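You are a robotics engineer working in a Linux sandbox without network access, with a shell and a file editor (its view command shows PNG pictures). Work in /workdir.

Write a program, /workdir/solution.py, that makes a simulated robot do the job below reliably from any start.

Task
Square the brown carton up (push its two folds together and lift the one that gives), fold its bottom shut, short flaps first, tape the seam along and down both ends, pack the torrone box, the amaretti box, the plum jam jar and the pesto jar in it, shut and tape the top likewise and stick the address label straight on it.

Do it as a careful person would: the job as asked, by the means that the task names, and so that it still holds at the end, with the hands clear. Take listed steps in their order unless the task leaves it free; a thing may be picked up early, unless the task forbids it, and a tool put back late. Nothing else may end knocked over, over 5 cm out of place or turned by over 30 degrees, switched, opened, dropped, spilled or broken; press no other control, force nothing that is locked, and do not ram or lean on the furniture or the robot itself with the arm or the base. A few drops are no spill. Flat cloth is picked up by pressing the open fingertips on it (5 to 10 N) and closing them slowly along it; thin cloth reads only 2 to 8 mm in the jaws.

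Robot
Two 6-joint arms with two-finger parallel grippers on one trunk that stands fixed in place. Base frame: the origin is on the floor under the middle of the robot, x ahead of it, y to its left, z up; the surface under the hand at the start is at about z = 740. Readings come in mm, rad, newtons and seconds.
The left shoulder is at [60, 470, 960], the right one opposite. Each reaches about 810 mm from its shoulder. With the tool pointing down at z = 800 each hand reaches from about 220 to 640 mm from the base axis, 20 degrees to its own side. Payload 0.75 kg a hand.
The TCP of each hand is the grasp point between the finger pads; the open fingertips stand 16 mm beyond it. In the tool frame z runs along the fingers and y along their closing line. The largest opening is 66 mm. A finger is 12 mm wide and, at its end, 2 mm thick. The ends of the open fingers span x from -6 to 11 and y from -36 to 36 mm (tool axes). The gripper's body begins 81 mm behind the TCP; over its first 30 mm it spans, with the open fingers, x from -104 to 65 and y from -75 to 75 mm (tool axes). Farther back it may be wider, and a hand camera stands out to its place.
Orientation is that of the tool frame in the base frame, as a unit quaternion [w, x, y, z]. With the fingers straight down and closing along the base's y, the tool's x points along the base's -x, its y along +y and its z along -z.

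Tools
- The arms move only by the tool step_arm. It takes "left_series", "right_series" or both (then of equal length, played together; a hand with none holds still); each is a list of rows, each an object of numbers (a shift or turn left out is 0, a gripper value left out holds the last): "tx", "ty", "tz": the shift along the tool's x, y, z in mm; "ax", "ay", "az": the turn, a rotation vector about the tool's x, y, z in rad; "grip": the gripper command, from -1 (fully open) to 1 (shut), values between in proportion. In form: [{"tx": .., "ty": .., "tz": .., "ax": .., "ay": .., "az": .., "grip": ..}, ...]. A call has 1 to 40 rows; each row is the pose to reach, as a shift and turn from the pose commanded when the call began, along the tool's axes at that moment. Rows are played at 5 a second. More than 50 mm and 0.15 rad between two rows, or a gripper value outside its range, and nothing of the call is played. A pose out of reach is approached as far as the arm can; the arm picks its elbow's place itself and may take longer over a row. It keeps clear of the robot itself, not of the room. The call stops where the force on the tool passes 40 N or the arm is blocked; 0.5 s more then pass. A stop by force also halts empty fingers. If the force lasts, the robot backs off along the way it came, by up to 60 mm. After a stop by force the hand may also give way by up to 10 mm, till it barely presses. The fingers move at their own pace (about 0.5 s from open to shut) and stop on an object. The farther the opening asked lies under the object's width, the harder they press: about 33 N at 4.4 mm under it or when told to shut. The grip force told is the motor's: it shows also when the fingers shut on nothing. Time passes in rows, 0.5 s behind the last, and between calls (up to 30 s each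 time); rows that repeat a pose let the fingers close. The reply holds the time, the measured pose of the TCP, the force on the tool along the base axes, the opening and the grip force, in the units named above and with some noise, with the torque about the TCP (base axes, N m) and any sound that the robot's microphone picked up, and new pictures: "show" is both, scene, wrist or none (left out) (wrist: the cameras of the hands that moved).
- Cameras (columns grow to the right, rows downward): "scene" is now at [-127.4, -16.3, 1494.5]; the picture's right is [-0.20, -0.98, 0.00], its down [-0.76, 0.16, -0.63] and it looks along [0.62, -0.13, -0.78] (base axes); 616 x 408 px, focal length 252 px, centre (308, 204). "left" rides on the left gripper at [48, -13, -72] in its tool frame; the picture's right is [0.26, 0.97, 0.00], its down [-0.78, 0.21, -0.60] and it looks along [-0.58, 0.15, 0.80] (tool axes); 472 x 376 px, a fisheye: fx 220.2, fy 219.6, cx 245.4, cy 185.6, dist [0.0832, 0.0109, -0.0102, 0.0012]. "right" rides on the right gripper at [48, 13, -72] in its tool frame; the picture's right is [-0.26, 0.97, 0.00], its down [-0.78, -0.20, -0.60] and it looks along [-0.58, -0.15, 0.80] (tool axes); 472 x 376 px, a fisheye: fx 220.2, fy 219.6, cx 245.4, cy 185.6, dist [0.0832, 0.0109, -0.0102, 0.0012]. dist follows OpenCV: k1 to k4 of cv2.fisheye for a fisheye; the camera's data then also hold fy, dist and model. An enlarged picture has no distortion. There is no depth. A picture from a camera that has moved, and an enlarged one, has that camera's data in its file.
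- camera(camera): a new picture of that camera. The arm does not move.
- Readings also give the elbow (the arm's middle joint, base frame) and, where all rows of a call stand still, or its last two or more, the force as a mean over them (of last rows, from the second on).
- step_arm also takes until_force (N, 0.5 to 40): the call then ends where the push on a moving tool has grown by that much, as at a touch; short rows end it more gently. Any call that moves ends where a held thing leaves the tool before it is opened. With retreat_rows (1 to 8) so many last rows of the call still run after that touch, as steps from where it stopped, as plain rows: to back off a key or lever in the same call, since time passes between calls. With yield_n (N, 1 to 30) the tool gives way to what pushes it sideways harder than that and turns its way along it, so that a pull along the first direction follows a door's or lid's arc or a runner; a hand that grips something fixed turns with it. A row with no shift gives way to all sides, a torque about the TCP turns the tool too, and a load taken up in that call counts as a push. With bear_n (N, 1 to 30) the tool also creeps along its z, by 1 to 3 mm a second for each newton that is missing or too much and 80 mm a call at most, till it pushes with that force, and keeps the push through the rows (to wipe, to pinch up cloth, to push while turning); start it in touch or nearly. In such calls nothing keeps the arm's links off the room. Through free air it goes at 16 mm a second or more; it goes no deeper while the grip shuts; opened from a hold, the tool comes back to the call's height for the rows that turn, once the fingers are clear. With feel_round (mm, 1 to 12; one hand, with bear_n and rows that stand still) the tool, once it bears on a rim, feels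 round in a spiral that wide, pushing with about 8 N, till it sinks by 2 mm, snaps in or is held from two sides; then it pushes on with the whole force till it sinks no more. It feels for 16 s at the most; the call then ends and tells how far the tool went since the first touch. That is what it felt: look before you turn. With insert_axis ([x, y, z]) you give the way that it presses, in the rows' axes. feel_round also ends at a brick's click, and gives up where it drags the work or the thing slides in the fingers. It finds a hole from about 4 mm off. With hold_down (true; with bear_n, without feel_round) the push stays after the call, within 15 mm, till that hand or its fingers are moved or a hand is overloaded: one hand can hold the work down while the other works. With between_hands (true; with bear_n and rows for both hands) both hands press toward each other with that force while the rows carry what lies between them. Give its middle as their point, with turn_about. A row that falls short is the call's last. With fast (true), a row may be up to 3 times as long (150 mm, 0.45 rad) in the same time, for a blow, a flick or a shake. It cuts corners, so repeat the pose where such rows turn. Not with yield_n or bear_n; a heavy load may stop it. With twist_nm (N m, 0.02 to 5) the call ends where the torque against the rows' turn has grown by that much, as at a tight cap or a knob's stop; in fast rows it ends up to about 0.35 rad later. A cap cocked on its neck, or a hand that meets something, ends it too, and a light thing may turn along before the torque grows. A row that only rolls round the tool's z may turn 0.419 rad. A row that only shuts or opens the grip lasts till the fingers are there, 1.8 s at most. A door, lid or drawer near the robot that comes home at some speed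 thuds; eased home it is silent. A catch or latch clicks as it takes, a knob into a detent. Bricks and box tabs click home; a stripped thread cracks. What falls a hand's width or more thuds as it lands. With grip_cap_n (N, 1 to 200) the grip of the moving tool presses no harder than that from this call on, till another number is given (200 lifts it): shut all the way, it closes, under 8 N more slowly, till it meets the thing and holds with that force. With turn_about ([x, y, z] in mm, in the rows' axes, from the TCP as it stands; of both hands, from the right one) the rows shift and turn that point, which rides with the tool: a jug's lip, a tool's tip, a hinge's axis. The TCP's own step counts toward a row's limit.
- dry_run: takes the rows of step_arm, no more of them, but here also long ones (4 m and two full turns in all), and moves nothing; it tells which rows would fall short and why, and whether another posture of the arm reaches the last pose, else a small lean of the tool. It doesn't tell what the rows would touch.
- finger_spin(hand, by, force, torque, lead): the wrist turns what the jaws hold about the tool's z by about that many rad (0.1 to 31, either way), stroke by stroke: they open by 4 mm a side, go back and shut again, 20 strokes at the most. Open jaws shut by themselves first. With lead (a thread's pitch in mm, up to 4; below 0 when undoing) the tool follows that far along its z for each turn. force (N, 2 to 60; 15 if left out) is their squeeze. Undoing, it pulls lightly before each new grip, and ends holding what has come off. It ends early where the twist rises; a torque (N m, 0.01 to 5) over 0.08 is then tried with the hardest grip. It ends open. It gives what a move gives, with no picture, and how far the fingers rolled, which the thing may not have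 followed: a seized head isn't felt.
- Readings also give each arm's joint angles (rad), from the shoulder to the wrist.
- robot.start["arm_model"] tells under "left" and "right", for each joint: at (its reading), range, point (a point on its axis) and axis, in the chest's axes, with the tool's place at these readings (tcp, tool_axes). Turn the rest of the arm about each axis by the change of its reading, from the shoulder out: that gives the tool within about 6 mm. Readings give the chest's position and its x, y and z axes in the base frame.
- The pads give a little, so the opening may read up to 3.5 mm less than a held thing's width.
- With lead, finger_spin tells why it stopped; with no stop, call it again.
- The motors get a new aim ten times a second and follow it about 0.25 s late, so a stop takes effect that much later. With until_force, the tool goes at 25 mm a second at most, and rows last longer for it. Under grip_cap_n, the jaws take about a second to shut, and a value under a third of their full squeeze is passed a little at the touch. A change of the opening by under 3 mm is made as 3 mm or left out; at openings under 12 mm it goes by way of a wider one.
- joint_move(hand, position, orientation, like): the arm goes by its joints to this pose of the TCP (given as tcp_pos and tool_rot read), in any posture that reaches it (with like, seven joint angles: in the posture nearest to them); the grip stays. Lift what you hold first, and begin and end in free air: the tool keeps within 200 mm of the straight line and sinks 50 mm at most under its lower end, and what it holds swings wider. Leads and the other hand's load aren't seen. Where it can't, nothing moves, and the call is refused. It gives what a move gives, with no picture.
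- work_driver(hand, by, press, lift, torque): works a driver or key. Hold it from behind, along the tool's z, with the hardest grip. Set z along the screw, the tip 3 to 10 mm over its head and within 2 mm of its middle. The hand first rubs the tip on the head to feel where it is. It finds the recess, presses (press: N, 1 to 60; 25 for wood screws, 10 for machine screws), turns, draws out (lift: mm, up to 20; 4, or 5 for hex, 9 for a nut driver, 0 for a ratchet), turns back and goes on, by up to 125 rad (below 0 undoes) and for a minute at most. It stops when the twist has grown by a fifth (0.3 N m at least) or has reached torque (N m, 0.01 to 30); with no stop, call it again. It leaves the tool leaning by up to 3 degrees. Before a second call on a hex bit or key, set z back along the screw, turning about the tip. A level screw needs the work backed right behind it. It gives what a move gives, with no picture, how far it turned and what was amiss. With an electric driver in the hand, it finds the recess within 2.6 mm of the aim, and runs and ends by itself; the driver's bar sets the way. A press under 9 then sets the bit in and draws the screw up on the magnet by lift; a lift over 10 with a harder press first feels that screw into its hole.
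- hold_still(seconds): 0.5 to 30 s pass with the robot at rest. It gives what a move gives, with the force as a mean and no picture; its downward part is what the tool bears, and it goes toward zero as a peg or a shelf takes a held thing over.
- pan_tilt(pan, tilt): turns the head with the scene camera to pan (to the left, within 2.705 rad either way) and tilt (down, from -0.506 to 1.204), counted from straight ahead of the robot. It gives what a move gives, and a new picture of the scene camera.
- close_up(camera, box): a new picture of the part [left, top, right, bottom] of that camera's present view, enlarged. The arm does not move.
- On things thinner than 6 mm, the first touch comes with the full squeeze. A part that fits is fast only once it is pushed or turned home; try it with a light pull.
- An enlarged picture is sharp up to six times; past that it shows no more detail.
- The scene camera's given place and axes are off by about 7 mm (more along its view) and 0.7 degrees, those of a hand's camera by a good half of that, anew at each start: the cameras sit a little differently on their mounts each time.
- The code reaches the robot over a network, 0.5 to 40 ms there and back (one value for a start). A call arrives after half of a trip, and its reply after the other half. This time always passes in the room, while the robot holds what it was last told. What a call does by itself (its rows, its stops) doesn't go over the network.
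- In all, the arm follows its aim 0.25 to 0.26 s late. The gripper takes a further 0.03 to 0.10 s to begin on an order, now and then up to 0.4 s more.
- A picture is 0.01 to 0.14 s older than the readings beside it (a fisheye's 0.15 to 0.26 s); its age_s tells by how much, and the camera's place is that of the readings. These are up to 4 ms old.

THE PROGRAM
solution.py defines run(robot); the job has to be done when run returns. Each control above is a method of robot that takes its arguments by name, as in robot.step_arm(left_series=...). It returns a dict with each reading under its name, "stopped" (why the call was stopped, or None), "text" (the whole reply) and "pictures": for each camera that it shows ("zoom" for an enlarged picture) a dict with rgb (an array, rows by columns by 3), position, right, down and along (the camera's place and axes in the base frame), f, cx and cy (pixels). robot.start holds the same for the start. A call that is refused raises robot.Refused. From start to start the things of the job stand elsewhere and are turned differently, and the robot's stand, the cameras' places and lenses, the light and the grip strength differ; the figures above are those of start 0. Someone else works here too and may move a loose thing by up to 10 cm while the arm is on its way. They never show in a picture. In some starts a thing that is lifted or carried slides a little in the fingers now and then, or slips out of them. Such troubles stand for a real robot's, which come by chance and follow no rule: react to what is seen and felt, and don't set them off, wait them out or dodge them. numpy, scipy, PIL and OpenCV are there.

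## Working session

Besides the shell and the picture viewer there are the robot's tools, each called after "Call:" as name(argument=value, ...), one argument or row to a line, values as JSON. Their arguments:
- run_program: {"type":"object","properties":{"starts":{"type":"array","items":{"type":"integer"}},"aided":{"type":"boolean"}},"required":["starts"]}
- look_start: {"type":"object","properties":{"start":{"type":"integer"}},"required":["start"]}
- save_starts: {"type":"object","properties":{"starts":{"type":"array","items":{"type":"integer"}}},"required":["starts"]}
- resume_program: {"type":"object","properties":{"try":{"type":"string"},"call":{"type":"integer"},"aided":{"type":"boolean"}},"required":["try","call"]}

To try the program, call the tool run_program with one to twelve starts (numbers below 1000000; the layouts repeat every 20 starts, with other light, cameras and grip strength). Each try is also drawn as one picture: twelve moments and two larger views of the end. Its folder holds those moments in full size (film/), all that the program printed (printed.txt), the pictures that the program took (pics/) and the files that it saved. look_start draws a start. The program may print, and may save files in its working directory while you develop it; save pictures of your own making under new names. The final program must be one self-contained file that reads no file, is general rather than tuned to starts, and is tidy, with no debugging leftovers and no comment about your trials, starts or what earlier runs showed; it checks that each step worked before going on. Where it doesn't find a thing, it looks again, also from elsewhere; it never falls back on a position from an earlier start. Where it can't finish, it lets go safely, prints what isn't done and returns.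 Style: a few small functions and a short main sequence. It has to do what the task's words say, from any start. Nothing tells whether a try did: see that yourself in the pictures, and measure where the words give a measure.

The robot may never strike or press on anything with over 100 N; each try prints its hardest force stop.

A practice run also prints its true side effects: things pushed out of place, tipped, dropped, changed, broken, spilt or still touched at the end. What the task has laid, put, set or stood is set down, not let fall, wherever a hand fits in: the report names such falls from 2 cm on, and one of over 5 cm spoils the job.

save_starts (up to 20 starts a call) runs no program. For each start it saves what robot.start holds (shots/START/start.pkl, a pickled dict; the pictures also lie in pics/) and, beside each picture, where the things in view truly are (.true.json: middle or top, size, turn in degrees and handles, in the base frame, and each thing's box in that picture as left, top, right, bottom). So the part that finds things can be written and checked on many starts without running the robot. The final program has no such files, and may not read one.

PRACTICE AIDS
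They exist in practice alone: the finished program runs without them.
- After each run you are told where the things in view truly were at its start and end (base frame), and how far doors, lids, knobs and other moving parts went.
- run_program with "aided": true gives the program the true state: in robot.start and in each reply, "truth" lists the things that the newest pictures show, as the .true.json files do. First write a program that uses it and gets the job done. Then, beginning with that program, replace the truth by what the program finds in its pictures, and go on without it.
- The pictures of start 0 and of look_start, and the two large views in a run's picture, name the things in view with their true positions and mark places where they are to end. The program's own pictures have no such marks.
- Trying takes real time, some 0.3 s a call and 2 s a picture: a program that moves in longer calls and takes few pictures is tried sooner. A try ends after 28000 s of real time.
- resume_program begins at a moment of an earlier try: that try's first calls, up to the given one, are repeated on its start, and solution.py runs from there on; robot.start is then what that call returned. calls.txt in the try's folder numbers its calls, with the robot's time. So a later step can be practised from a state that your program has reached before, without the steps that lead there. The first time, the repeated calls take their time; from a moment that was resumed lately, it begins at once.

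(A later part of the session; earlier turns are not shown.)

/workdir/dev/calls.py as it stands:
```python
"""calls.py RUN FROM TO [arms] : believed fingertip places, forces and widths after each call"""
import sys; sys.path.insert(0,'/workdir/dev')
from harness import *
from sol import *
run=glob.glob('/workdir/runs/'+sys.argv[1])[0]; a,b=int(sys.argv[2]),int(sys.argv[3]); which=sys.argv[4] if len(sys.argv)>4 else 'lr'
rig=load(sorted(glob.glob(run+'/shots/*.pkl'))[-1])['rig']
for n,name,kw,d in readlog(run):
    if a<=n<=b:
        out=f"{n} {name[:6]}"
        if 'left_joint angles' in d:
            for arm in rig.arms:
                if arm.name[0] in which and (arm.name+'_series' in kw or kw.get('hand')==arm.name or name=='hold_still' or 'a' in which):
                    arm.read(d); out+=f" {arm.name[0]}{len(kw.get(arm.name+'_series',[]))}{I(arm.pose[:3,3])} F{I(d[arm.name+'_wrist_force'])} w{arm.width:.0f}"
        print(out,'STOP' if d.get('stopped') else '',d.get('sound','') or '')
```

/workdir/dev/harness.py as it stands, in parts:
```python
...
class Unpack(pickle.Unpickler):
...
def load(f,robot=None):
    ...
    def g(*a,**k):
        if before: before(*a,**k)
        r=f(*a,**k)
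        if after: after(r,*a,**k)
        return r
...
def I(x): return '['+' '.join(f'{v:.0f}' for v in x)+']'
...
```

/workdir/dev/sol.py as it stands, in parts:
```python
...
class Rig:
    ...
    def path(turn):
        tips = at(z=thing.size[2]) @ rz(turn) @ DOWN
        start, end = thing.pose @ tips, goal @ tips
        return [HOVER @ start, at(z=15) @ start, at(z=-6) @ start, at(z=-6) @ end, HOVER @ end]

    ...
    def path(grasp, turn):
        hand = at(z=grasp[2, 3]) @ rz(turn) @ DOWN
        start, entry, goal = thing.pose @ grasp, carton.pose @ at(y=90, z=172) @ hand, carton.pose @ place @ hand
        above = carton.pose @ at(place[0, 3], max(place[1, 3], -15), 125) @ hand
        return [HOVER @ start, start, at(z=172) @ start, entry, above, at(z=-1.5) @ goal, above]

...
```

```bash
cd /workdir; for r in runs/103*; do echo "# $r"; grep "RETRY\|FAIL\|MISS\|force" $r/say.txt | grep -v "RETRY [0-9]* ') *drop_good\|'dropped'" | cut -c1-150 | awk '{k=$0; gsub(/[0-9]/,"",k); if (c[k]++<2) print}'; done
```

```text
# runs/103_start204
   RETRY 306 'the carton was moved') stand_on_head:1499 roll_over:1481
   RETRY 409 'the tape gun was moved') drop:12 take_gun:2017 take:1676
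   RETRY 450 'a hand is held up') park_gun:1883 set_gun_right:1848 drag_gun:1814 move_to:1729 carry:1693 take:1679 reach:989
   RETRY 463 'a hand is held up') park_gun:1883 set_gun_right:1848 drag_gun:1814 move_to:1729 carry:1693 take:1679 reach:989
   RETRY 508 'a hand is held up') tape_seam:2112 insist:2282 park_gun:1883 set_gun_right:1848 drag_gun:1814 move_to:1729 carry:1693 take:1679 reach:98
   RETRY 574 'a hand is held up') tape_seam:2112 insist:2282 park_gun:1883 set_gun_right:1848 drag_gun:1814 move_to:1729 carry:1693 take:1679 reach:98
FAIL 8 Trouble('a hand is held up') call 646 @insist:2282 tape_seam:2112 insist:2282 park_gun:1883 set_gun_right:1848 drag_gun:1814 move_to:1729 carry
# runs/103_start205
   215 hand amarett MISS 0.25 [461 130 -76]  
   217 head amarett MISS 0.20 [486 140 -76]  
   RETRY 217 'the amaretti box is not where it was left') set_aside:1795 draw_out:1775 confirm:1717
   224 head amarett MISS 0.20 [486 140 -76]  
   RETRY 705 ) insist:2282 pack:1921
   RETRY 767 ) insist:2282 pack:1921
  !! stopped 844 stopped in row 3 (left hand): the force on the tool passed its limit a
   RETRY 844 'a move was stopped (stopped in row 3 (left hand): the force on the tool passed its limit at pack:1918 set_aside:1792 stand_up:1804 move_
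   1035 hand pesto j MISS 0.32 [510 445 0 0]  
# runs/103_start208
   RETRY 135 'the torrone box was moved') set_aside:1796 move_to:1729 carry:1693 take:1676
   RETRY 160 'a hand is held up') set_aside:1796 move_to:1729 carry:1698 reach:989
   249 hand amarett MISS 0.00 [421 92 -90]  
   251 head amarett MISS 0.00 [426 102 -86]  
   RETRY 251 'the amaretti box is not where it was left') set_aside:1795 draw_out:1775 confirm:1717
   258 head amarett MISS 0.00 [421 102 -90]  
   RETRY 275 'a hand is held up') set_aside:1796 move_to:1729 carry:1697 reach:989
   RETRY 741 ) insist:2282 pack:1921
   RETRY 801 ) insist:2282 pack:1921
   RETRY 879 'the plum jam jar was moved') pack:1921 carry:10 take:1676
   RETRY 892 'the plum jam jar was moved') pack:1921 carry:10 take:1676
   RETRY 906 'the plum jam jar was moved') pack:1918 set_aside:1796 move_to:1729 carry:9 carry:1693 take:1676
   RETRY 938 'the plum jam jar is not in the fingers') pack:1921 carry:10 take:1681
FAIL 16 Trouble('the plum jam jar is not in the fingers') call 944 @drop_good:13 insist:2282 pack:1921 carry:10 take:1681 check:26
# runs/103_start211
   402 head gun MISS 0.28 [397 -390 6 1] true [375 -360 18 1 1]
   RETRY 406 'a hand is held up') park_gun:1883 set_gun_right:1848 drag_gun:1812 draw_out:1771 reach:989
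   RETRY 416 'a hand is held up') park_gun:1883 set_gun_right:1848 drag_gun:1812 draw_out:1771 reach:989
FAIL 8 Trouble('a hand is held up') call 452 @insist:2282 park_gun:1883 set_gun_right:1848 drag_gun:1812 draw_out:1771 reach:989 check:26
# runs/103_start212
   RETRY 686 ) insist:2282 pack:1921
   RETRY 746 ) insist:2282 pack:1921
   816 head plum ja MISS 0.40 [289 462 0 0]  
   817 head plum ja MISS 0.40 [290 465 0 0]  
   847 head plum ja MISS 0.12 [570 -90 0 0]  
   857 hand plum ja MISS 0.40 [282 332 0 0]  
   859 hand plum ja MISS 0.40 [520 0 0 0]  
   RETRY 875 'the plum jam jar is not to be seen') pack:1916 find:1194
   885 head plum ja MISS 0.36 [575 -90 0 0]  
   RETRY 913 'the plum jam jar is not to be seen') pack:1916 find:1194
   942 hand plum ja MISS 0.32 [458 -93 0 0]  
   951 hand plum ja MISS 0.12 [523 -133 0 0]  
   RETRY 963 'the plum jam jar is not to be seen') pack:1918 set_aside:1789 find:1194
FAIL 16 Trouble('the plum jam jar is not to be seen') call 1053 @drop_good:13 insist:2282 pack:1916 find:1194 check:26
# runs/103_start213
   RETRY 144 'the torrone box was moved') set_aside:1796 move_to:1729 carry:1693 take:1676
   RETRY 672 ) insist:2282 pack:1921
   RETRY 735 ) insist:2282 pack:1921
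   RETRY 759 'a move was stopped (stopped in row 7 (left hand): the held thing left the tool; the command pack:1921 carry:1696 play:965 recover:979
   RETRY 845 'a move was stopped (stopped in row 1 (left hand): the held thing left the tool; the command pack:1918 set_aside:1792 stand_up:1804 move_
   890 hand plum ja MISS 0.24 [295 435 0 0]  
   RETRY 950 'a hand is held up') pack:1918 set_aside:1792 stand_up:1804 move_to:1729 carry:9 carry:1697 reach:989
   RETRY 964 'a hand is held up') pack:1918 set_aside:1792 stand_up:1804 move_to:1729 carry:9 carry:1693 take:1679 reach:989
   RETRY 978 'a hand is held up') pack:1918 set_aside:1792 stand_up:1804 move_to:1729 carry:9 carry:1693 take:1679 reach:989
   RETRY 999 'a hand is held up') pack:1918 set_aside:1792 stand_up:1804 move_to:1729 carry:9 carry:1697 reach:989
   1054 head plum ja MISS 0.45 [239 385 255 90]  
   1055 head plum ja MISS 0.45 [240 385 255 90]  
   RETRY 1066 'a hand is held up') pack:1918 set_aside:1792 stand_up:1804 move_to:1729 carry:1693 take:1679 reach:989
   RETRY 1079 'a hand is held up') pack:1918 set_aside:1792 stand_up:1804 move_to:1729 carry:1693 take:1679 reach:989
FAIL 16 Trouble('a hand is held up') call 1100 @insist:2282 pack:1918 set_aside:1792 stand_up:1804 move_to:1729 carry:1693 take:1679 reach:989 check:2
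# runs/103_start216
   RETRY 621 ) insist:2282 pack:1921
   RETRY 680 ) insist:2282 pack:1921
   768 hand plum ja MISS 0.24 [445 345 0 0]  
  !! stopped 780 stopped in row 3 (left hand): the force on the tool passed its limit a
   RETRY 780 'a move was stopped (stopped in row 3 (left hand): the force on the tool passed its limit at pack:1921 carry:10 take:1679 reach:987 play:
   RETRY 798 'a hand is held up') pack:1921 carry:10 take:1679 reach:989
  !! stopped 799 stopped in row 1 (left hand): the force on the tool passed its limit a
   RETRY 816 'a hand is held up') pack:1921 carry:10 take:1679 reach:989
   844 hand plum ja MISS 0.42 [464 372 0 0]  
   RETRY 844 'the plum jam jar was moved') pack:1921 carry:10 take:1676
FAIL 16 Trouble('the plum jam jar was moved') call 850 @drop_good:13 insist:2282 pack:1921 carry:10 take:1676 check:26
# runs/103_start218
   497 head gun MISS 0.30 [547 -611 16 2] true [542 -611 9 3 1]
   RETRY 497 'the tape gun is not where it was left') park_gun:1883 set_gun_right:1848 drag_gun:1814 move_to:1731 confirm:1717
   504 head gun MISS 0.30 [547 -611 16 2] true [542 -611 9 3 1]
   RETRY 524 'a hand is held up') park_gun:1883 set_gun_right:1848 drag_gun:1814 move_to:1729 carry:1693 take:1679 reach:989
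   RETRY 545 'a hand is held up') park_gun:1883 set_gun_right:1848 drag_gun:1814 move_to:1729 carry:1693 take:1679 reach:989
   RETRY 574 'the tape gun is not where it was left') park_gun:1883 set_gun_right:1848 drag_gun:1814 move_to:1731 confirm:1717
   615 head gun MISS 0.23 [472 -734 1 2] true [470 -735 -6 3 1]
   RETRY 621 'the tape gun is not where it was left') tape_seam:2112 insist:2282 park_gun:1883 set_gun_right:1848 drag_gun:1814 move_to:1731 confirm:1
   628 head gun MISS 0.09 [472 -734 1 2] true [470 -735 -6 3 1]
   631 head gun MISS 0.31 [472 -737 -2 2] true [470 -735 -6 3 1]
   635 head gun MISS 0.16 [478 -737 -2 2] true [470 -735 -6 3 1]
   RETRY 816 'the tape gun is not where it was left') tape_seam:2112 insist:2282 park_gun:1883 set_gun_right:1848 drag_gun:1814 move_to:1731 confirm:1
   RETRY 921 'a hand is held up') tape_seam:2112 insist:2282 park_gun:1883 set_gun_right:1848 drag_gun:1814 move_to:1729 carry:1693 take:1679 reach:98
FAIL 8 Trouble('a hand is held up') call 927 @insist:2282 tape_seam:2112 insist:2282 park_gun:1883 set_gun_right:1848 drag_gun:1814 move_to:1729 carry
```

```bash
cd /workdir; python3 - <<'EOF'
import sys; sys.path.insert(0,'/workdir/dev')
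from harness import *
for r,ns in (('205',range(200,232)),('208',range(128,280))):
    for n in ns:
        f=f'/workdir/runs/103_start{r}/shots/{n:04d}.pkl'
        if os.path.exists(f):
            d=load(f); g=d['rig'].goods; T=d['T']
            print(r,n,d['camera'][:2],*[f"{t.name[:3]}{I(t.x[:3])}"+(I(T[t.name]['centre']+[T[t.name]['yaw']]) if t.name in T else '') for t in g[:2]])
EOF
python3 dev/calls.py 103_start205 208 216 l | cut -c1-100;  python3 dev/calls.py 103_start208 242 249 l | cut -c1-100;  python3 dev/calls.py 103_start208 152 160 l | cut -c1-100; python3 dev/calls.py 103_start208 268 275 l | cut -c1-100
```

```text
205 204 le tor[578 461 -1][576 457 755 179] ama[526 132 -88][520 127 758 -88]
205 205 sc tor[578 461 -1][576 457 755 179] ama[526 132 -88][520 127 758 -88]
205 215 le tor[578 461 -1][576 457 755 179] ama[456 130 -88][471 132 758 -55]
205 217 sc tor[578 461 -1][576 457 755 179] ama[456 130 -88][471 132 758 -55]
205 224 sc tor[578 461 -1][576 457 755 179] ama[456 130 -88][471 132 758 -55]
205 225 sc tor[578 461 -1][576 457 755 179] ama[456 130 -88][471 132 758 -55]
205 226 sc tor[578 461 -1][576 457 755 179] ama[456 130 -88][471 132 758 -55]
205 230 le tor[578 461 -1][576 457 755 179] ama[476 137 -54][471 132 758 -55]
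208 130 ri tor[285 -5 -12][272 0 755 -12] ama[396 37 -90][393 40 758 -89]
208 131 sc tor[285 -5 -12][272 0 755 -12] ama[396 37 -90][393 40 758 -89]
208 135 le tor[290 -6 -12][272 0 755 -12] ama[396 37 -90][393 40 758 -89]
208 142 sc tor[271 -4 -12][272 0 755 -12] ama[396 37 -90][393 40 758 -89]
208 146 le tor[273 -2 -12][272 0 755 -12] ama[396 37 -90][393 40 758 -89]
208 151 le tor[273 -5 -12][272 0 755 -12] ama[396 37 -90][393 40 758 -89]
208 169 sc tor[273 -5 -12][270 1 755 -12] ama[396 37 -90][393 40 758 -89]
208 173 le tor[272 -1 -13][270 1 755 -12] ama[396 37 -90][393 40 758 -89]
208 178 le tor[270 -3 -13][270 1 755 -12] ama[396 37 -90][393 40 758 -89]
208 194 le tor[580 400 0][577 405 755 0] ama[396 37 -90][393 40 758 -89]
208 195 sc tor[580 400 -1][577 405 755 0] ama[396 37 -90][393 40 758 -89]
208 199 le tor[580 400 -1][577 405 755 0] ama[396 37 -90][393 40 758 -89]
208 202 le tor[580 400 -1][577 405 755 0] ama[396 37 -90][393 40 758 -89]
208 215 le tor[580 400 -1][577 405 755 0] ama[396 37 -90][393 40 758 -89]
208 216 sc tor[580 400 -1][577 405 755 0] ama[396 37 -90][393 40 758 -89]
208 221 le tor[580 400 -1][577 405 755 0] ama[396 37 -90][393 40 758 -89]
208 224 le tor[580 400 -1][577 405 755 0] ama[396 37 -90][393 40 758 -89]
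208 238 le tor[580 400 -1][577 405 755 0] ama[396 37 -90][393 40 758 -89]
208 239 sc tor[580 400 -1][577 405 755 0] ama[396 37 -90][393 40 758 -89]
208 249 le tor[580 400 -1][577 405 755 0] ama[361 37 -90][420 132 758 -88]
208 251 sc tor[580 400 -1][577 405 755 0] ama[361 37 -90][420 132 758 -88]
208 258 sc tor[580 400 -1][577 405 755 0] ama[361 37 -90][420 132 758 -88]
208 259 sc tor[580 400 -1][577 405 755 0] ama[361 37 -90][420 132 758 -88]
208 260 sc tor[580 400 -1][577 405 755 0] ama[361 37 -90][420 132 758 -88]
208 264 le tor[580 400 -1][577 405 755 0] ama[424 130 -89][420 132 758 -88]
208 269 le tor[580 400 -1][577 405 755 0] ama[422 129 -89][420 132 758 -88]
208 joint_ l0[524 130 851] F[-11 8 0] w33  
209 step_a l2[525 132 792] F[0 -1 2] w33  
210 step_a l1[526 133 789] F[-10 7 1] w33  
211 step_a l1[527 134 790] F[7 -4 -3] w33  
212 step_a l16[464 130 777] F[9 -5 2] w33  
213 step_a l3[457 129 850] F[1 -1 -3] w33  
214 hold_s l0[457 129 851] F[1 -0 -3] w33  
215 camera  
216 joint_ l0[397 473 1026] F[6 -1 2] w33  
242 joint_ l0[391 33 851] F[0 -1 3] w33  
243 step_a l2[398 38 791] F[0 -1 2] w33  
244 step_a l1[396 39 787] F[8 -10 -3] w33  
245 step_a l1[396 38 790] F[3 -2 -4] w33  
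246 step_a l10[362 37 770] F[7 -9 -3] w33  
247 step_a l3[362 36 851] F[0 -0 -3] w33  
248 hold_s l0[363 36 852] F[-0 -0 -4] w33  
249 camera  
152 step_a l3[272 -3 757] F[0 -2 3] w66  
153 step_a l1[272 -4 756] F[-3 4 2] w66  
154 step_a l1[271 -5 756] F[-3 6 2] w66  
155 step_a l1[271 -5 756] F[-4 8 1] w45  
156 step_a l5[272 -4 833] F[-1 -0 -6] w44  
157 step_a l20[577 403 834] F[-11 2 -2] w44  
158 step_a l1[581 400 835] F[-11 2 -1] w44  
159 step_a l4[583 398 763] F[2 0 2] w44  
160 step_a l1[576 399 754] F[11 -2 -5] w44  
268 hold_s l0[420 129 791] F[-3 2 -2] w66  
269 camera  
270 step_a l3[420 130 755] F[1 -0 2] w66  
271 step_a l1[423 130 757] F[-1 1 -4] w66  
272 step_a l1[421 128 757] F[1 0 -5] w66  
273 step_a l1[423 126 758] F[0 -0 1] w54  
274 step_a l1[423 128 771] F[6 -3 -5] w54  
275 step_a l13[359 296 773] F[4 -3 -5] w54  
```

```bash
cd /workdir; ls; cat solution.py | head -20; wc -l src/*.py; cat src/p8.py
```

```text
brief.sh
build.sh
dev
go.sh
kin.sh
last.sh
mont.py
pics
runs
says.sh
shots
solution.py
src
start0
state
v
import sys; sys.path.insert(0,'/workdir/dev')
from stress import run
   145 src/p1.py
   185 src/p2.py
   245 src/p3.py
   345 src/p4.py
   278 src/p5.py
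   104 src/p6.py
   323 src/p7.py
   312 src/p8.py
   390 src/p9.py
  2327 total
# ------------------------------------------------------------------------------------------------ goods and tools

HOVER = at(z=75)


def surface_points(parts, step=22):
    return np.concatenate([apply(pose, grid(*(span(-size, size, step) for size in half))) for pose, half, _ in parts])


def work_points(rig):
    """Points that the carton and the hands will pass before the goods are packed."""
    flats = [blend(rig.carton.pose, rig.opening_place, share) for share in span(0, 1, 0.34)]
    room = [block(flat, (-140, 140), (-278, 118), (10, 10)) for flat in flats]
    room.append(block(rig.packing_place, (-155, 155), (-200, 190), (20, 20)))
    hands = []
    for side in (-1, 1):
        hands += [on_flat(flat, side) for flat in flats]
        hands += [at_fold(rig.opening_place, side, 135 if side > 0 else -300, 5)]
        hands += [clasp(axis, side, gap) for gap in (107, 150)
                  for axis in (rig.opening_place @ at(z=110), turning_goal(rig) @ ry(180))]
    return np.concatenate([surface_points(room), *(apply(hand, hand_points(60)) for hand in hands)])


def lifted_way(rig, thing, goal):
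    """The poses of the thing on its way to the goal, as low as the other things allow; None where they bar it."""
    own = apply(inv(thing.pose), surface_points(thing.solid(thing.x), 28))
    for height in (2, 12) if thing is rig.gun else (14, 50, 78, 95):
        way = [at(z=height) @ blend(thing.pose, goal, share) for share in span(0, 1, 0.05)]
        room = [gaps(apply(pose, own), rig.solids(thing)).min() for pose in way]
        if min(room) > 8:
            return way
    return way if min(room) > min(room[0], 8) - 3 else None


def roomiest(rig, arm, paths, *spared):
    """The first path along which the arm has enough room, or else the one with the most; and that room."""
    best = -np.inf, None
    for path in paths:
        best = max(best, (rig.room({arm: path}, *spared), path), key=lambda option: option[0])
        if best[0] > 14:
            break
    return best


def take(rig, arm, thing, path):
    """Takes hold of the thing at the second pose of the path, looking again on the way down from the first."""
    before = thing.pose
    rig.grip([arm], thing.opening)
    rig.travel({arm: path})
    for height in (35, 0):
        check(thing.fallen or rig.look_near(thing, thing.x, arm) and near_enough(thing.pose, before, 15, 10),
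              f'the {thing.name} was moved')
        grasp = thing.pose @ inv(before) @ path[1]
        rig.reach({arm: [at(z=height) @ grasp]}, speed=70)
    rig.grip([arm], 0, thing.squeeze)
    check(abs(arm.width + 1 - thing.thickness) < 4.5, f'the {thing.name} is not in the fingers')
    arm.held, arm.way, arm.load = thing, [grasp], apply(inv(arm.pose), surface_points(thing.solid(thing.x), 40))
    return grasp


def release(rig, arm, width):
    arm.held, arm.load, arm.mass = None, np.zeros((0, 3)), 0.0
    rig.grip([arm], width)


def carry(rig, arm, thing, path):
    """Takes the thing up and sets it down again at the last pose but one."""
    grasp = take(rig, arm, thing, path)
    arm.mass = 0 if thing is rig.gun else thing.mass
    arm.way += [at(z=path[2][2, 3] - path[1][2, 3]) @ grasp, *path[3:-2]]
    rig.play({arm: arm.way[1:2]}, speed=90)
    rig.reach({arm: path[3:-2]}, speed=130)
    rig.reach({arm: [at(z=min(8, path[-3][2, 3] - path[-2][2, 3])) @ path[-2]]}, speed=90)
    rig.play({arm: [path[-2]]}, speed=25, touch=True)
    check(arm.holds, f'the {thing.name} slipped out')
    release(rig, arm, min(66, thing.thickness + 10))
    rig.play({arm: [path[-1]]}, speed=110)


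def put_back(rig, arm):
    """Takes what the hand holds back along its way, and sets it down where it was taken up."""
    nearest = np.argmin([distance(arm.pose, pose) for pose in arm.way])
    rig.play({arm: [*arm.way[nearest:0:-1], at(z=8) @ arm.way[0]]}, speed=110)
    rig.play({arm: [at(z=-1.5) @ arm.way[0]]}, speed=25, touch=True)
    release(rig, arm, arm.held.opening)


def confirm(rig, arm, thing):
    """Looks whether the thing is where the hand left it: from that hand, or else from the head."""
    if thing.fallen or not rig.look_near(thing, thing.x, arm):
        rig.rest(arm)
        check(rig.look_near(thing, thing.x), f'the {thing.name} is not where it was left')


def move_to(rig, arm, thing, goals):
    """Moves the thing into the first of these states that the hand can take it to."""
    for x in goals:
        start, goal = thing.pose, thing.pose_of(x)
        way = lifted_way(rig, thing, goal)
        poses = way and [HOVER @ start, start, way[0], way[-1], at(z=-1.5) @ goal, HOVER @ goal]
        paths = ([pose @ grasp for pose in poses] for grasp in thing.grasps(False) if way)
        room, path = roomiest(rig, arm, paths, thing)
        if room > -5:
            carry(rig, arm, thing, path)
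            thing.x = x
            return confirm(rig, arm, thing)
    raise Trouble(f'the {thing.name} cannot be moved out of the way')


def grasping_room(rig, arm, thing, pose):
    return roomiest(rig, arm, ([HOVER @ pose @ grasp, pose @ grasp] for grasp in thing.grasps(False)), thing)[0]


def stands_clear(rig, thing, x, busy, margin):
    """Whether the thing would be on the table in this state, clear of the busy points and of the other things."""
    parts, (near, right, left) = thing.solid(x), rig.edges
    points = corners(parts)
    return (points[:, 0].min() > near - 20 + margin and right + margin < points[:, 1].min()
            and points[:, 1].max() < left - 1.5 * margin and gaps(busy, parts).min() > margin
            and gaps(surface_points(parts), rig.solids(thing)).min() > 2 * margin)


def draw_out(rig, arm, thing):
    """Where the fingers cannot get round a thing, slides it clear with the fingertips on its top."""
    def clear(goal):
        x = np.r_[goal[:2, 3], thing.x[2:]]
        passing = (surface_points(thing.solid(on_way)) for on_way in np.linspace(thing.x, x, 5)[1:])
        return (stands_clear(rig, thing, x, corners(TRUNK), 3) and grasping_room(rig, arm, thing, goal) > 14
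                and all(gaps(points, rig.solids(thing)).min() > -2 for points in passing))

    def path(turn):
        tips = at(z=thing.size[2]) @ rz(turn) @ DOWN
        start, end = thing.pose @ tips, goal @ tips
        return [HOVER @ start, at(z=15) @ start, at(z=-6) @ start, at(z=-6) @ end, HOVER @ end]

    if grasping_room(rig, arm, thing, thing.pose) > 4:
        return
    goals = (thing.pose @ rz(turn) @ at(y=shift) @ rz(-turn)
             for shift, turn in grid((35, 50, 70, 100, 140), (0, 180, 45, 135, -45, -135, 90, -90)))
    goal = next(filter(clear, goals), None)
    check(goal is not None, f'the fingers cannot get round the {thing.name}')
    room, way = roomiest(rig, arm, map(path, (90, -90, 0, 180)), thing)
    check(room > -8, f'the hand cannot get at the {thing.name}')
    rig.grip([arm], 0.3 * thing.size[0])
    rig.travel({arm: way})
    rig.reach({arm: way[1:2]})
    rig.play({arm: way[2:4]}, speed=30, touch=True)
    rig.play({arm: way[4:]})
    thing.put(goal)
    confirm(rig, arm, thing)


def set_aside(rig, thing, busy):
    """Stands one of the goods where it is clear of the work and easy to take up, unless it stands so already."""
    arm = rig.left
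    flaps = [block(rig.packing_place, (-158, 158), (-120, 120), (105, 150)),
             block(rig.packing_place, (-82, 82), (-193, 193), (105, 145))]

    def waits_well(x, margin=14):
        hands = (thing.pose_of(x) @ grasp for grasp in thing.grasps(True))
        return stands_clear(rig, thing, x, busy, margin) and any(
            rig.room({arm: [at(z=172) @ hand, hand]}, thing, also=flaps) > margin for hand in hands)

    rig.find(thing)
    places = grid(span(250, 580, 15), span(190, 460, 15), *(([0], [0]) if isinstance(thing, Jar) else ([0, 90],)))
    if thing.fallen:
        stand_up(rig, arm, thing, list(islice(filter(waits_well, sorted(
            places, key=lambda x: norm(x[:2] - thing.x[:2]))), 4)))
    if not waits_well(thing.x, 6):
        draw_out(rig, arm, thing)
        move_to(rig, arm, thing, filter(waits_well, sorted(places, key=lambda x: -x[1] - 0.3 * x[0])))


def stand_up(rig, arm, jar, places):
    """Stands a fallen jar up again; where the hand has no room for that, lays it down another way first."""
    goals = [np.r_[x[:2], yaw, tilt] for tilt in (0, 90) for x in places for yaw in (90, 0, -90, 180)]
    for _ in range(2):
        if jar.fallen:
            move_to(rig, arm, jar, goals)
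    check(not jar.fallen, f'the {jar.name} lies on its side')


def drag_gun(rig, goals):
    """Drags the gun into one of these states; where it has no room to turn on the way, in stages."""
    gun = rig.gun
    if not gun.plate_side(gun.x):
        draw_out(rig, rig.right, gun)
    for _ in range(4):
        move_to(rig, rig.right, gun, (x + (0, 0, share * wrapped(gun.x[2] - x[2]), 0)
                                      for share in (0, 0.5, 1) for x in goals))
        if any(near_enough(gun.pose, gun.pose_of(x), 25, 15) for x in goals):
            return
    raise Trouble('the tape gun cannot be dragged clear')


def turning_over(gun, x):
    """Ways of the hand that hang the gun from the end of its handle, turn it round and lay it down on its plate."""
    def arc(resting, turn, top, lean):
        nose = spot(*apply(gun.frame(np.r_[x[:3], resting]), (10, HANDLE[1, 3], 0))[:2], x[2])
        return [nose @ ry(share * top) @ at(-265, 0, 18) @ ry(-share * (top + lean)) @ rz(turn) @ DOWN
                for share in np.linspace(0, 1, 10)]

    for turn, spin in product((0, 180), (180, -180)):
        up, down = arc(1, turn, 88, 0), arc(0, turn + 180, 72, 24)[::-1]
        start, end = at(z=25) @ up[-1], at(z=40) @ down[0]
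        over = at(*(end - start)[:3, 3]) @ start
        yield [HOVER @ up[0], *up, start, *(over @ rz(-spin * share) for share in (0, 0.4, 0.8)), end, *down]


def toppling(gun, x):
    """Ways of a shut hand that pushes the side of the roll up and over, so that the gun tips onto its plate."""
    for turn in (0, 180):
        yield [spot(*x[:3]) @ at(0, y * gun.plate_side(x), z) @ rz(turn) @ DOWN
               for y, z in ((-60, 150), (-60, 66), (-28, 68), (0, 90), (42, 110), (42, 150))]


def set_gun_right(rig, places):
    """Drags a fallen gun to where there is room to bring it back onto its plate, at one of these places."""
    arm, gun = rig.right, rig.gun
    side, pitch = gun.plate_side(gun.x), gun.resting(gun.x).pitch
    ways = toppling if side else turning_over
    starts = (np.r_[apply(spot(*x[:3]), (0, -80 * side, 0))[:2], x[2] - side * pitch, gun.x[3]] for x in places)
    drag_gun(rig, [x for x in starts if stands_clear(rig, gun, x, corners(TRUNK), 10)
                   and roomiest(rig, arm, ways(gun, x), gun)[0] > 8])
    room, way = roomiest(rig, arm, ways(gun, gun.x), gun)
    check(room > -5, 'the tape gun cannot be set right')
    if side:
        rig.grip([arm], 0)
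        rig.travel({arm: way})
        rig.play({arm: way[1:]}, speed=50)
    else:
        take(rig, arm, gun, way)
        for squeeze, part in ((9, way[2:11]), (gun.squeeze, way[11:17]), (9, [*way[17:], at(z=-2) @ way[-1]])):
            rig.grip([arm], 0, squeeze)
            rig.play({arm: part}, speed=60, touch=True)
        release(rig, arm, gun.opening)
        rig.play({arm: [HOVER @ arm.aim]}, speed=110)
    gun.dropped = True
    rig.rest(arm)
    rig.find(gun)
    check(not gun.fallen, 'the tape gun lies the wrong way up')


def park_gun(rig):
    """Lays the gun where it is clear of the work and easy to take up, unless it lies so already."""
    arm, gun = rig.right, rig.gun

    def waits_well(x, margin=14):
        return stands_clear(rig, gun, x, rig.busy, margin) and rig.room(
            {arm: gun_pickup(rig, x + (margin, 0, -margin / 3, 0))}, gun) > margin

    def places():
        return list(filter(waits_well, sorted(grid(span(430, 550, 30), span(-860, -520, 20), (0, 15), [0]),
                                              key=lambda x: norm(x - gun.x))))

    rig.find(gun)
    if gun.fallen:
        set_gun_right(rig, places())
    if not waits_well(gun.x, 6):
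        drag_gun(rig, places())


def make_room(rig):
    """Sets the gun aside, and then the goods: the boxes first, unless something is in the way of the fingers."""
    waiting = sorted(rig.goods, key=lambda thing: (isinstance(thing, Jar), thing.x[0]))
    rig.busy = work_points(rig)
    insist(rig, park_gun)
    while waiting:
        thing = max(waiting, key=lambda thing: min(5, grasping_room(rig, rig.left, thing, thing.pose)))
        insist(rig, set_aside, thing, rig.busy)
        waiting.remove(thing)


def pack(rig, thing, place):
    """Sets the thing down at a place in the carton; the fingers close along the seam."""
    arm, carton = rig.left, rig.carton

    def path(grasp, turn):
        hand = at(z=grasp[2, 3]) @ rz(turn) @ DOWN
        start, entry, goal = thing.pose @ grasp, carton.pose @ at(y=90, z=172) @ hand, carton.pose @ place @ hand
        above = carton.pose @ at(place[0, 3], max(place[1, 3], -15), 125) @ hand
        return [HOVER @ start, start, at(z=172) @ start, entry, above, at(z=-1.5) @ goal, above]

    def best_way():
        ways = (path(*choice) for choice in product(thing.grasps(True), (0, 180)))
        ways = (way for way in ways if all(rig.room({arm: part}, thing) > -8 for part in (way[1:3], way[4:6])))
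        return roomiest(rig, arm, ways, thing, carton)

    rig.rest(arm)
    rig.find(carton)
    rig.find(thing)
    if thing.fallen or best_way()[0] < -8:
        set_aside(rig, thing, corners(carton.solid(carton.x)))
    room, way = best_way()
    check(room > -8, f'the hand cannot take the {thing.name} into the carton')
    carry(rig, arm, thing, way)
    thing.x = None
    rig.play({arm: [way[3], at(y=140) @ way[3]]})


def push_to_end(rig, arm, box):
    """With the shut fingers of the hand on that side, pushes a packed box from its flap's edge to the end wall."""
    start, end = 28 - box.thickness / 2, LENGTH / 2 - box.thickness - 6
    rig.rest()
    rig.find(rig.carton)
    way = [rig.carton.pose @ at(y=y * arm.side, z=z) @ DOWN
           for y, z in ((150, 190), (start, 175), (start, 28), (end, 28), (end - 10, 28))]
    rig.grip([arm], 0)
    rig.travel({arm: way})
    rig.reach({arm: way[1:3]}, speed=120)
    rig.play({arm: way[3:]}, speed=40, touch=True)
    rig.play({arm: way[1::-1]})
```

```bash
cd /workdir; cat src/p5.py
```

```text
# ------------------------------------------------------------------------------------------------------ the robot

REST = vec(0, -0.1, 1.75, 0, 1.45, 0)
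HEAD = -0.1, 0.9


class Rig:
    """The robot with what it knows: moves its arms and finds things."""

    def __init__(self, robot):
        self.robot = robot
        self.arms = self.left, self.right = Arm('left', robot.start), Arm('right', robot.start)
        self.head_errors, self.head_view, self.balance = np.zeros(6), None, {}
        self.edges = 0, -np.inf, np.inf
        self.carton, self.gun, self.label, self.leaflet = Carton(), Gun(), Label(), Leaflet()
        self.goods = [Box('torrone box', is_blue, (130, 45, 30)), Box('amaretti box', is_orange, (110, 55, 36)),
                      Jar('plum jam jar', tint=-1), Jar('pesto jar', tint=1)]

    def call(self, control, **arguments):
        try:
            reply = getattr(self.robot, control)(**arguments)
        except self.robot.Refused as refusal:
            raise Trouble(f'the robot refused a move ({refusal})') from refusal
        for arm in self.arms:
            arm.read(reply)
        return reply

    def wait(self, seconds):
        self.call('hold_still', seconds=seconds)

    def grip(self, arms, width, force=200):
        rows = [{'grip': 1 - width / 33}]
        self.call('step_arm', grip_cap_n=force, **{arm.name + '_series': rows for arm in arms})

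    def play(self, paths, speed=180, turn=35, touch=False):
        """Moves the hands together in straight lines through their poses; with touch they may end up pressing."""
        steps = subdivide([[arm.pose if arm.aim is None else arm.aim, *path] for arm, path in paths.items()],
                          speed / 5, turn / 5)
        plans = [arm.plan(poses) for arm, poses in zip(paths, steps)]
        tcps = [plan.tcps[:1] + rows for plan, rows in zip(plans, subdivide([plan.tcps for plan in plans], 48, 8))]
        for first in range(0, len(tcps[0]) - 1, 40):
            rows = [rows_from(poses[first], poses[first + 1:first + 41]) for poses in tcps]
            stopped = self.call('step_arm', **{f'{arm.name}_series': own for arm, own in zip(paths, rows)})['stopped']
            if stopped:
                self.recover(stopped, paths)
                done = (first + int(re.search(r'\d+', stopped)[0])) * len(steps[0]) // len(tcps[0])
                return self.play({arm: poses[done:] for arm, poses in zip(paths, steps)}, speed, turn, touch)
        for arm, plan in zip(paths, plans):
            arm.aim, arm.command, arm.heading = plan[1:]
            if not touch:
                arm.note_free()

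    def recover(self, stopped, moving):
        """A stop resets both commands. Work can go on only if it took a mere touch for a hold that was lost."""
        pressing = {arm: [arm.aim] for arm in self.arms if arm not in moving and arm.aim is not None}
        for arm in self.arms:
            arm.command = arm.q + arm.lead(arm.q, 0)
            arm.note_free()
        check('held thing' in stopped and not any(arm.held for arm in self.arms if arm.name + ' hand' in stopped),
              f'a move was stopped ({stopped})')
        if pressing:
            self.play(pressing, speed=40, touch=True)

    def reach(self, paths, **pace):
        """As play, but goes on till the hands have really arrived."""
        for limit in (13, 9, 8):
            self.play(paths, **pace)
            misses = {arm: distance(arm.pose, path[-1]) for arm, path in paths.items()}
            check(max(misses.values()) < limit, 'a hand is held up')
            paths = {arm: path[-1:] for arm, path in paths.items() if misses[arm] > 1.2}
            if not paths:
                return

    def push(self, paths, **pace):
        """Follows the poses against a load, aiming beyond each by as much as the soft arms have given way."""
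        for poses in zip(*paths.values()):
            self.play({arm: [arm.beyond(pose)] for arm, pose in zip(paths, poses)}, touch=True, **pace)

    def things(self):
        return [thing for thing in (self.carton, self.gun, self.label, self.leaflet, *self.goods)
                if thing.x is not None and thing not in (self.left.held, self.right.held)]

    def solids(self, *spared):
        return [part for thing in self.things() if thing not in spared for part in thing.solid(thing.x)]

    def obstacles(self, *spared):
        return [TABLE_TOP, *TRUNK, *self.solids(*spared)]

    def other(self, arm):
        return self.right if arm is self.left else self.left

    def clearance(self, arm, track, parts):
        bodies = [arm.body(q) for q in track]
        points, thickness = (np.concatenate(values) for values in zip(*bodies))
        return (gaps(points, parts) - thickness).min()

    def room(self, paths, *spared, also=()):
        """How near the arms come to things or to their joints' limits along these paths; -inf beyond their reach."""
        least, parts = np.inf, [*TRUNK, *self.solids(*spared), *also]
        for arm, path in paths.items():
            track = arm.track(path)
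            if track is None:
                return -np.inf
            least = min(least, self.clearance(arm, track, parts), self.clearance(arm, track, [TABLE_TOP]) + 20,
                        150 * arm.slack(track).min() - 12)
        return least

    def both(self, path_of):
        return {arm: path_of(arm.side) for arm in self.arms}

    def route(self, arm, goal):
        """A way through free air for the joints: straight, else by postures drawn back from its two ends."""
        parts, start = self.obstacles() + self.other(arm).parts(), arm.q
        needed = min(25, self.clearance(arm, [start, goal], parts) - 3)

        def free(a, b):
            track = np.linspace(a, b, 2 + int(norm(b - a) / 0.08))
            return arm.slack(track[1:]).min() > 0 and self.clearance(arm, track, parts) >= needed

        def exits(q):
            shifts = grid((0, -0.35, 0.35), (-0.15, -0.3, -0.55), (0, -0.45), [0], [0], [0])
            return [q] + [via for via in (*q + shifts, np.r_[REST[:3], q[3:]]) if free(q, via)]

        def length(way):
            return sum(norm((b - a) * (1, 1, 1, 0.4, 0.4, 0.2)) for a, b in pairwise([start, *way, goal]))

        if free(start, goal):
            return [goal]
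        for way in sorted(product(exits(start), exits(goal)), key=length):
            if free(*way):
                return [*way, goal]
        raise Trouble(f'the {arm.name} arm has no free way')

    def swing(self, arm, goal, limit=1.3):
        """Turns the joints evenly to the goal, in pieces so short that the robot takes no way of its own."""
        count = int(np.ceil(np.abs((goal - arm.q) * (1, 1, 1, 1, 1, 0.5)).max() / limit - 0.02))
        for q in np.linspace(arm.q, goal, count + 1)[1:]:
            command = q + arm.lead(q, np.sign(q - arm.q))
            tcp = arm.tcp(command)
            try:
                stopped = self.call('joint_move', hand=arm.name, position=tcp[:3, 3].tolist(),
                                    orientation=np.roll(Rotation.from_matrix(tcp[:3, :3]).as_quat(), 1).tolist(),
                                    like=np.insert(command, 2, 0).tolist())['stopped']
            except Trouble as refusal:
                check(limit > 0.4, refusal)
                return self.swing(arm, goal, limit / 2)
            arm.command = command
            arm.note_free()
            check(not stopped, f'a move was stopped ({stopped})')

    def travel_to(self, arm, goal):
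        for q in self.route(arm, goal):
            self.swing(arm, q)

    def travel(self, paths):
        """Takes each hand to its first pose, in a posture from which it can follow the others."""
        for arm, path in paths.items():
            track = arm.track(path)
            check(track is not None, f'the {arm.name} arm cannot reach its work')
            self.travel_to(arm, track[0])

    def rest(self, *arms):
        for arm in arms or self.arms:
            self.travel_to(arm, REST)

    def picture(self, camera, data, fix):
        """The first picture of each camera sets its white balance, by the table."""
        if camera not in self.balance:
            colours = Picture(data, fix).from_above(span(280, 600, 8), span(-600, 350, 8))
            table = np.median(colours[(warmth(colours) < -0.12) & (colours[..., 2] > 70)], 0)
            self.balance[camera] = TABLE_COLOUR / table * table.mean() / TABLE_COLOUR.mean()
        return Picture(data, fix, self.balance[camera])

    def head_fix(self, errors):
        told = self.head_view.told
        return told @ at(*errors[:3]) @ turned(*errors[3:]) @ inv(told)

    def turn_head(self, pan, tilt):
        self.head_view = self.picture('scene', self.call('pan_tilt', pan=pan, tilt=tilt)['pictures']['scene'], at())

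    def overview(self):
        return self.picture('scene', self.robot.camera(camera='scene')['pictures']['scene'],
                            self.head_fix(self.head_errors))

    def zoom(self, points, margin):
        """An enlarged picture from the head that takes in these points with a margin round them."""
        view = Picture(self.head_view.data, self.head_fix(self.head_errors))
        pixels, frame = view.pixels(points), vec(*view.data['rgb'].shape[1::-1])
        margin = margin * view.data['f'] / norm(points.mean(0) - view.eye)
        half = frame * np.clip(((np.ptp(pixels, axis=0) / 2 + margin) / frame).max(), 1 / 12, 0.5)
        middle = np.clip((pixels.min(0) + pixels.max(0)) / 2, half, frame - half)
        box = np.r_[middle - half, middle + half].round().astype(int).tolist()
        return self.picture('scene', self.robot.close_up(camera='scene', box=box)['pictures']['zoom'],
                            self.head_fix(self.head_errors))

    def hand_view(self, arm):
        self.wait(0.5)
        data = self.robot.camera(camera=arm.name)['pictures'][arm.name]
        return self.picture(arm.name, data, arm.camera_fix(arm.q, arm.errors))

    def surroundings(self, thing):
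        """What a thing's outline may be seen against, other than the table."""
        near, right, left = self.edges
        floor = [((-700, near + 12), (right, 1500)), ((near, 1500), (left - 12, 1500))]
        return ([block(at(), *ends, (TABLE - 1, TABLE)) for ends in floor]
                + [part for other in self.things() if other is not thing for part in other.visible(other.x)])

    def fitted(self, thing, x, picture):
        """The thing's state as fitted from x on, and the share of its outline that the picture confirms."""
        hidden_by = [*TRUNK, *self.left.parts(), *self.right.parts(), *thing.screens(x)]
        if isinstance(thing, Box):
            hidden_by += in_front(self.surroundings(thing), picture.eye)
        shape, style = thing.sharpest(x)
        try:
            x, share = fit(shape, x, thing.spread, [picture], style, hidden_by)
            for _ in thing.loose:
                x = thing.with_flaps_read(x, picture, hidden_by)
                x, share = fit(shape, x, thing.spread, [picture], style, hidden_by)
        except Trouble:
            return x, 0
        return x, share

    def measure(self, thing, guesses, picture):
        """Takes over the best of the fits from these guesses, if the picture bears it out."""
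        x, share = max((self.fitted(thing, guess, picture) for guess in guesses), key=lambda option: option[1])
        found = thing.shows_enough(x, picture, share)
        if found:
            thing.x, thing.loose, thing.dropped = x, (), False
        return found

    def search(self, thing, picture, x, region, turns):
        """The likeliest state of the thing in a region, leaving out where other things are."""
        places = grid(*(span(*ends, thing.style.step * 1.25) for ends in region))
        free = gaps(np.c_[places, np.full(len(places), TABLE + 10)], self.solids(thing)) > 15
        near, right, left = self.edges
        places = places[free & (places[:, 0] > near - 15) & (places[:, 1] > right) & (places[:, 1] < left)]
        places = places[thing.likely(picture, places)] if len(places) else places
        if not len(places):
            return x
        return sweep(picture, thing, thing.trials(x, turns), places)

    def look_near(self, thing, x, arm=None):
        """Looks for the thing close to x, from the head or from a hand."""
        picture = self.hand_view(arm) if arm else self.zoom(corners(thing.visible(x)), 50)
        best = self.search(thing, picture, x, x[:2, None] + (-thing.stray, thing.stray), x[2] + span(-12, 12, 4))
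        return self.measure(thing, [best, x] if norm(best[:2] - x[:2]) > 12 else [best], picture)

    def look_round(self, thing, arm=None):
        """Looks for the thing round where it last was, then wherever it may be."""
        picture = self.hand_view(arm) if arm else self.overview()
        x = thing.first_guess() if thing.x is None else thing.x
        near = [] if thing.x is None else [(x[:2, None] + (-140, 140), x[2] + vec(*thing.turns))]
        return any(self.look_near(thing, self.search(thing, picture, x, region, turns), arm)
                   for region, turns in [*near, (thing.region, thing.turns)])

    def look_elsewhere(self, thing):
        """Looks round with the head turned toward the thing, and then from a hand, if that is idle."""
        x, y = np.mean(thing.region, 1) if thing.x is None else thing.x[:2]
        arm = self.left if y > -100 else self.right
        self.turn_head(np.arctan2(y, 550), 1.0)
        found = self.look_round(thing)
        self.turn_head(*HEAD)
        if not found and norm(arm.q - REST) < 0.2:
            for q in viewpoints(self, arm, vec(x, y, TABLE), 3):
                if not found:
                    self.travel_to(arm, q)
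                    found = self.look_round(thing, arm)
            self.rest(arm)
        return found

    def find(self, thing):
        """Finds the thing, and returns how far it is from where it was."""
        before = thing.x
        check(before is not None and not thing.dropped and self.look_near(thing, before) or self.look_round(thing)
              or self.look_elsewhere(thing), f'the {thing.name} is not to be seen')
        return np.inf if before is None else norm(thing.x[:2] - before[:2]) + abs(thing.x[2] - before[2])
```

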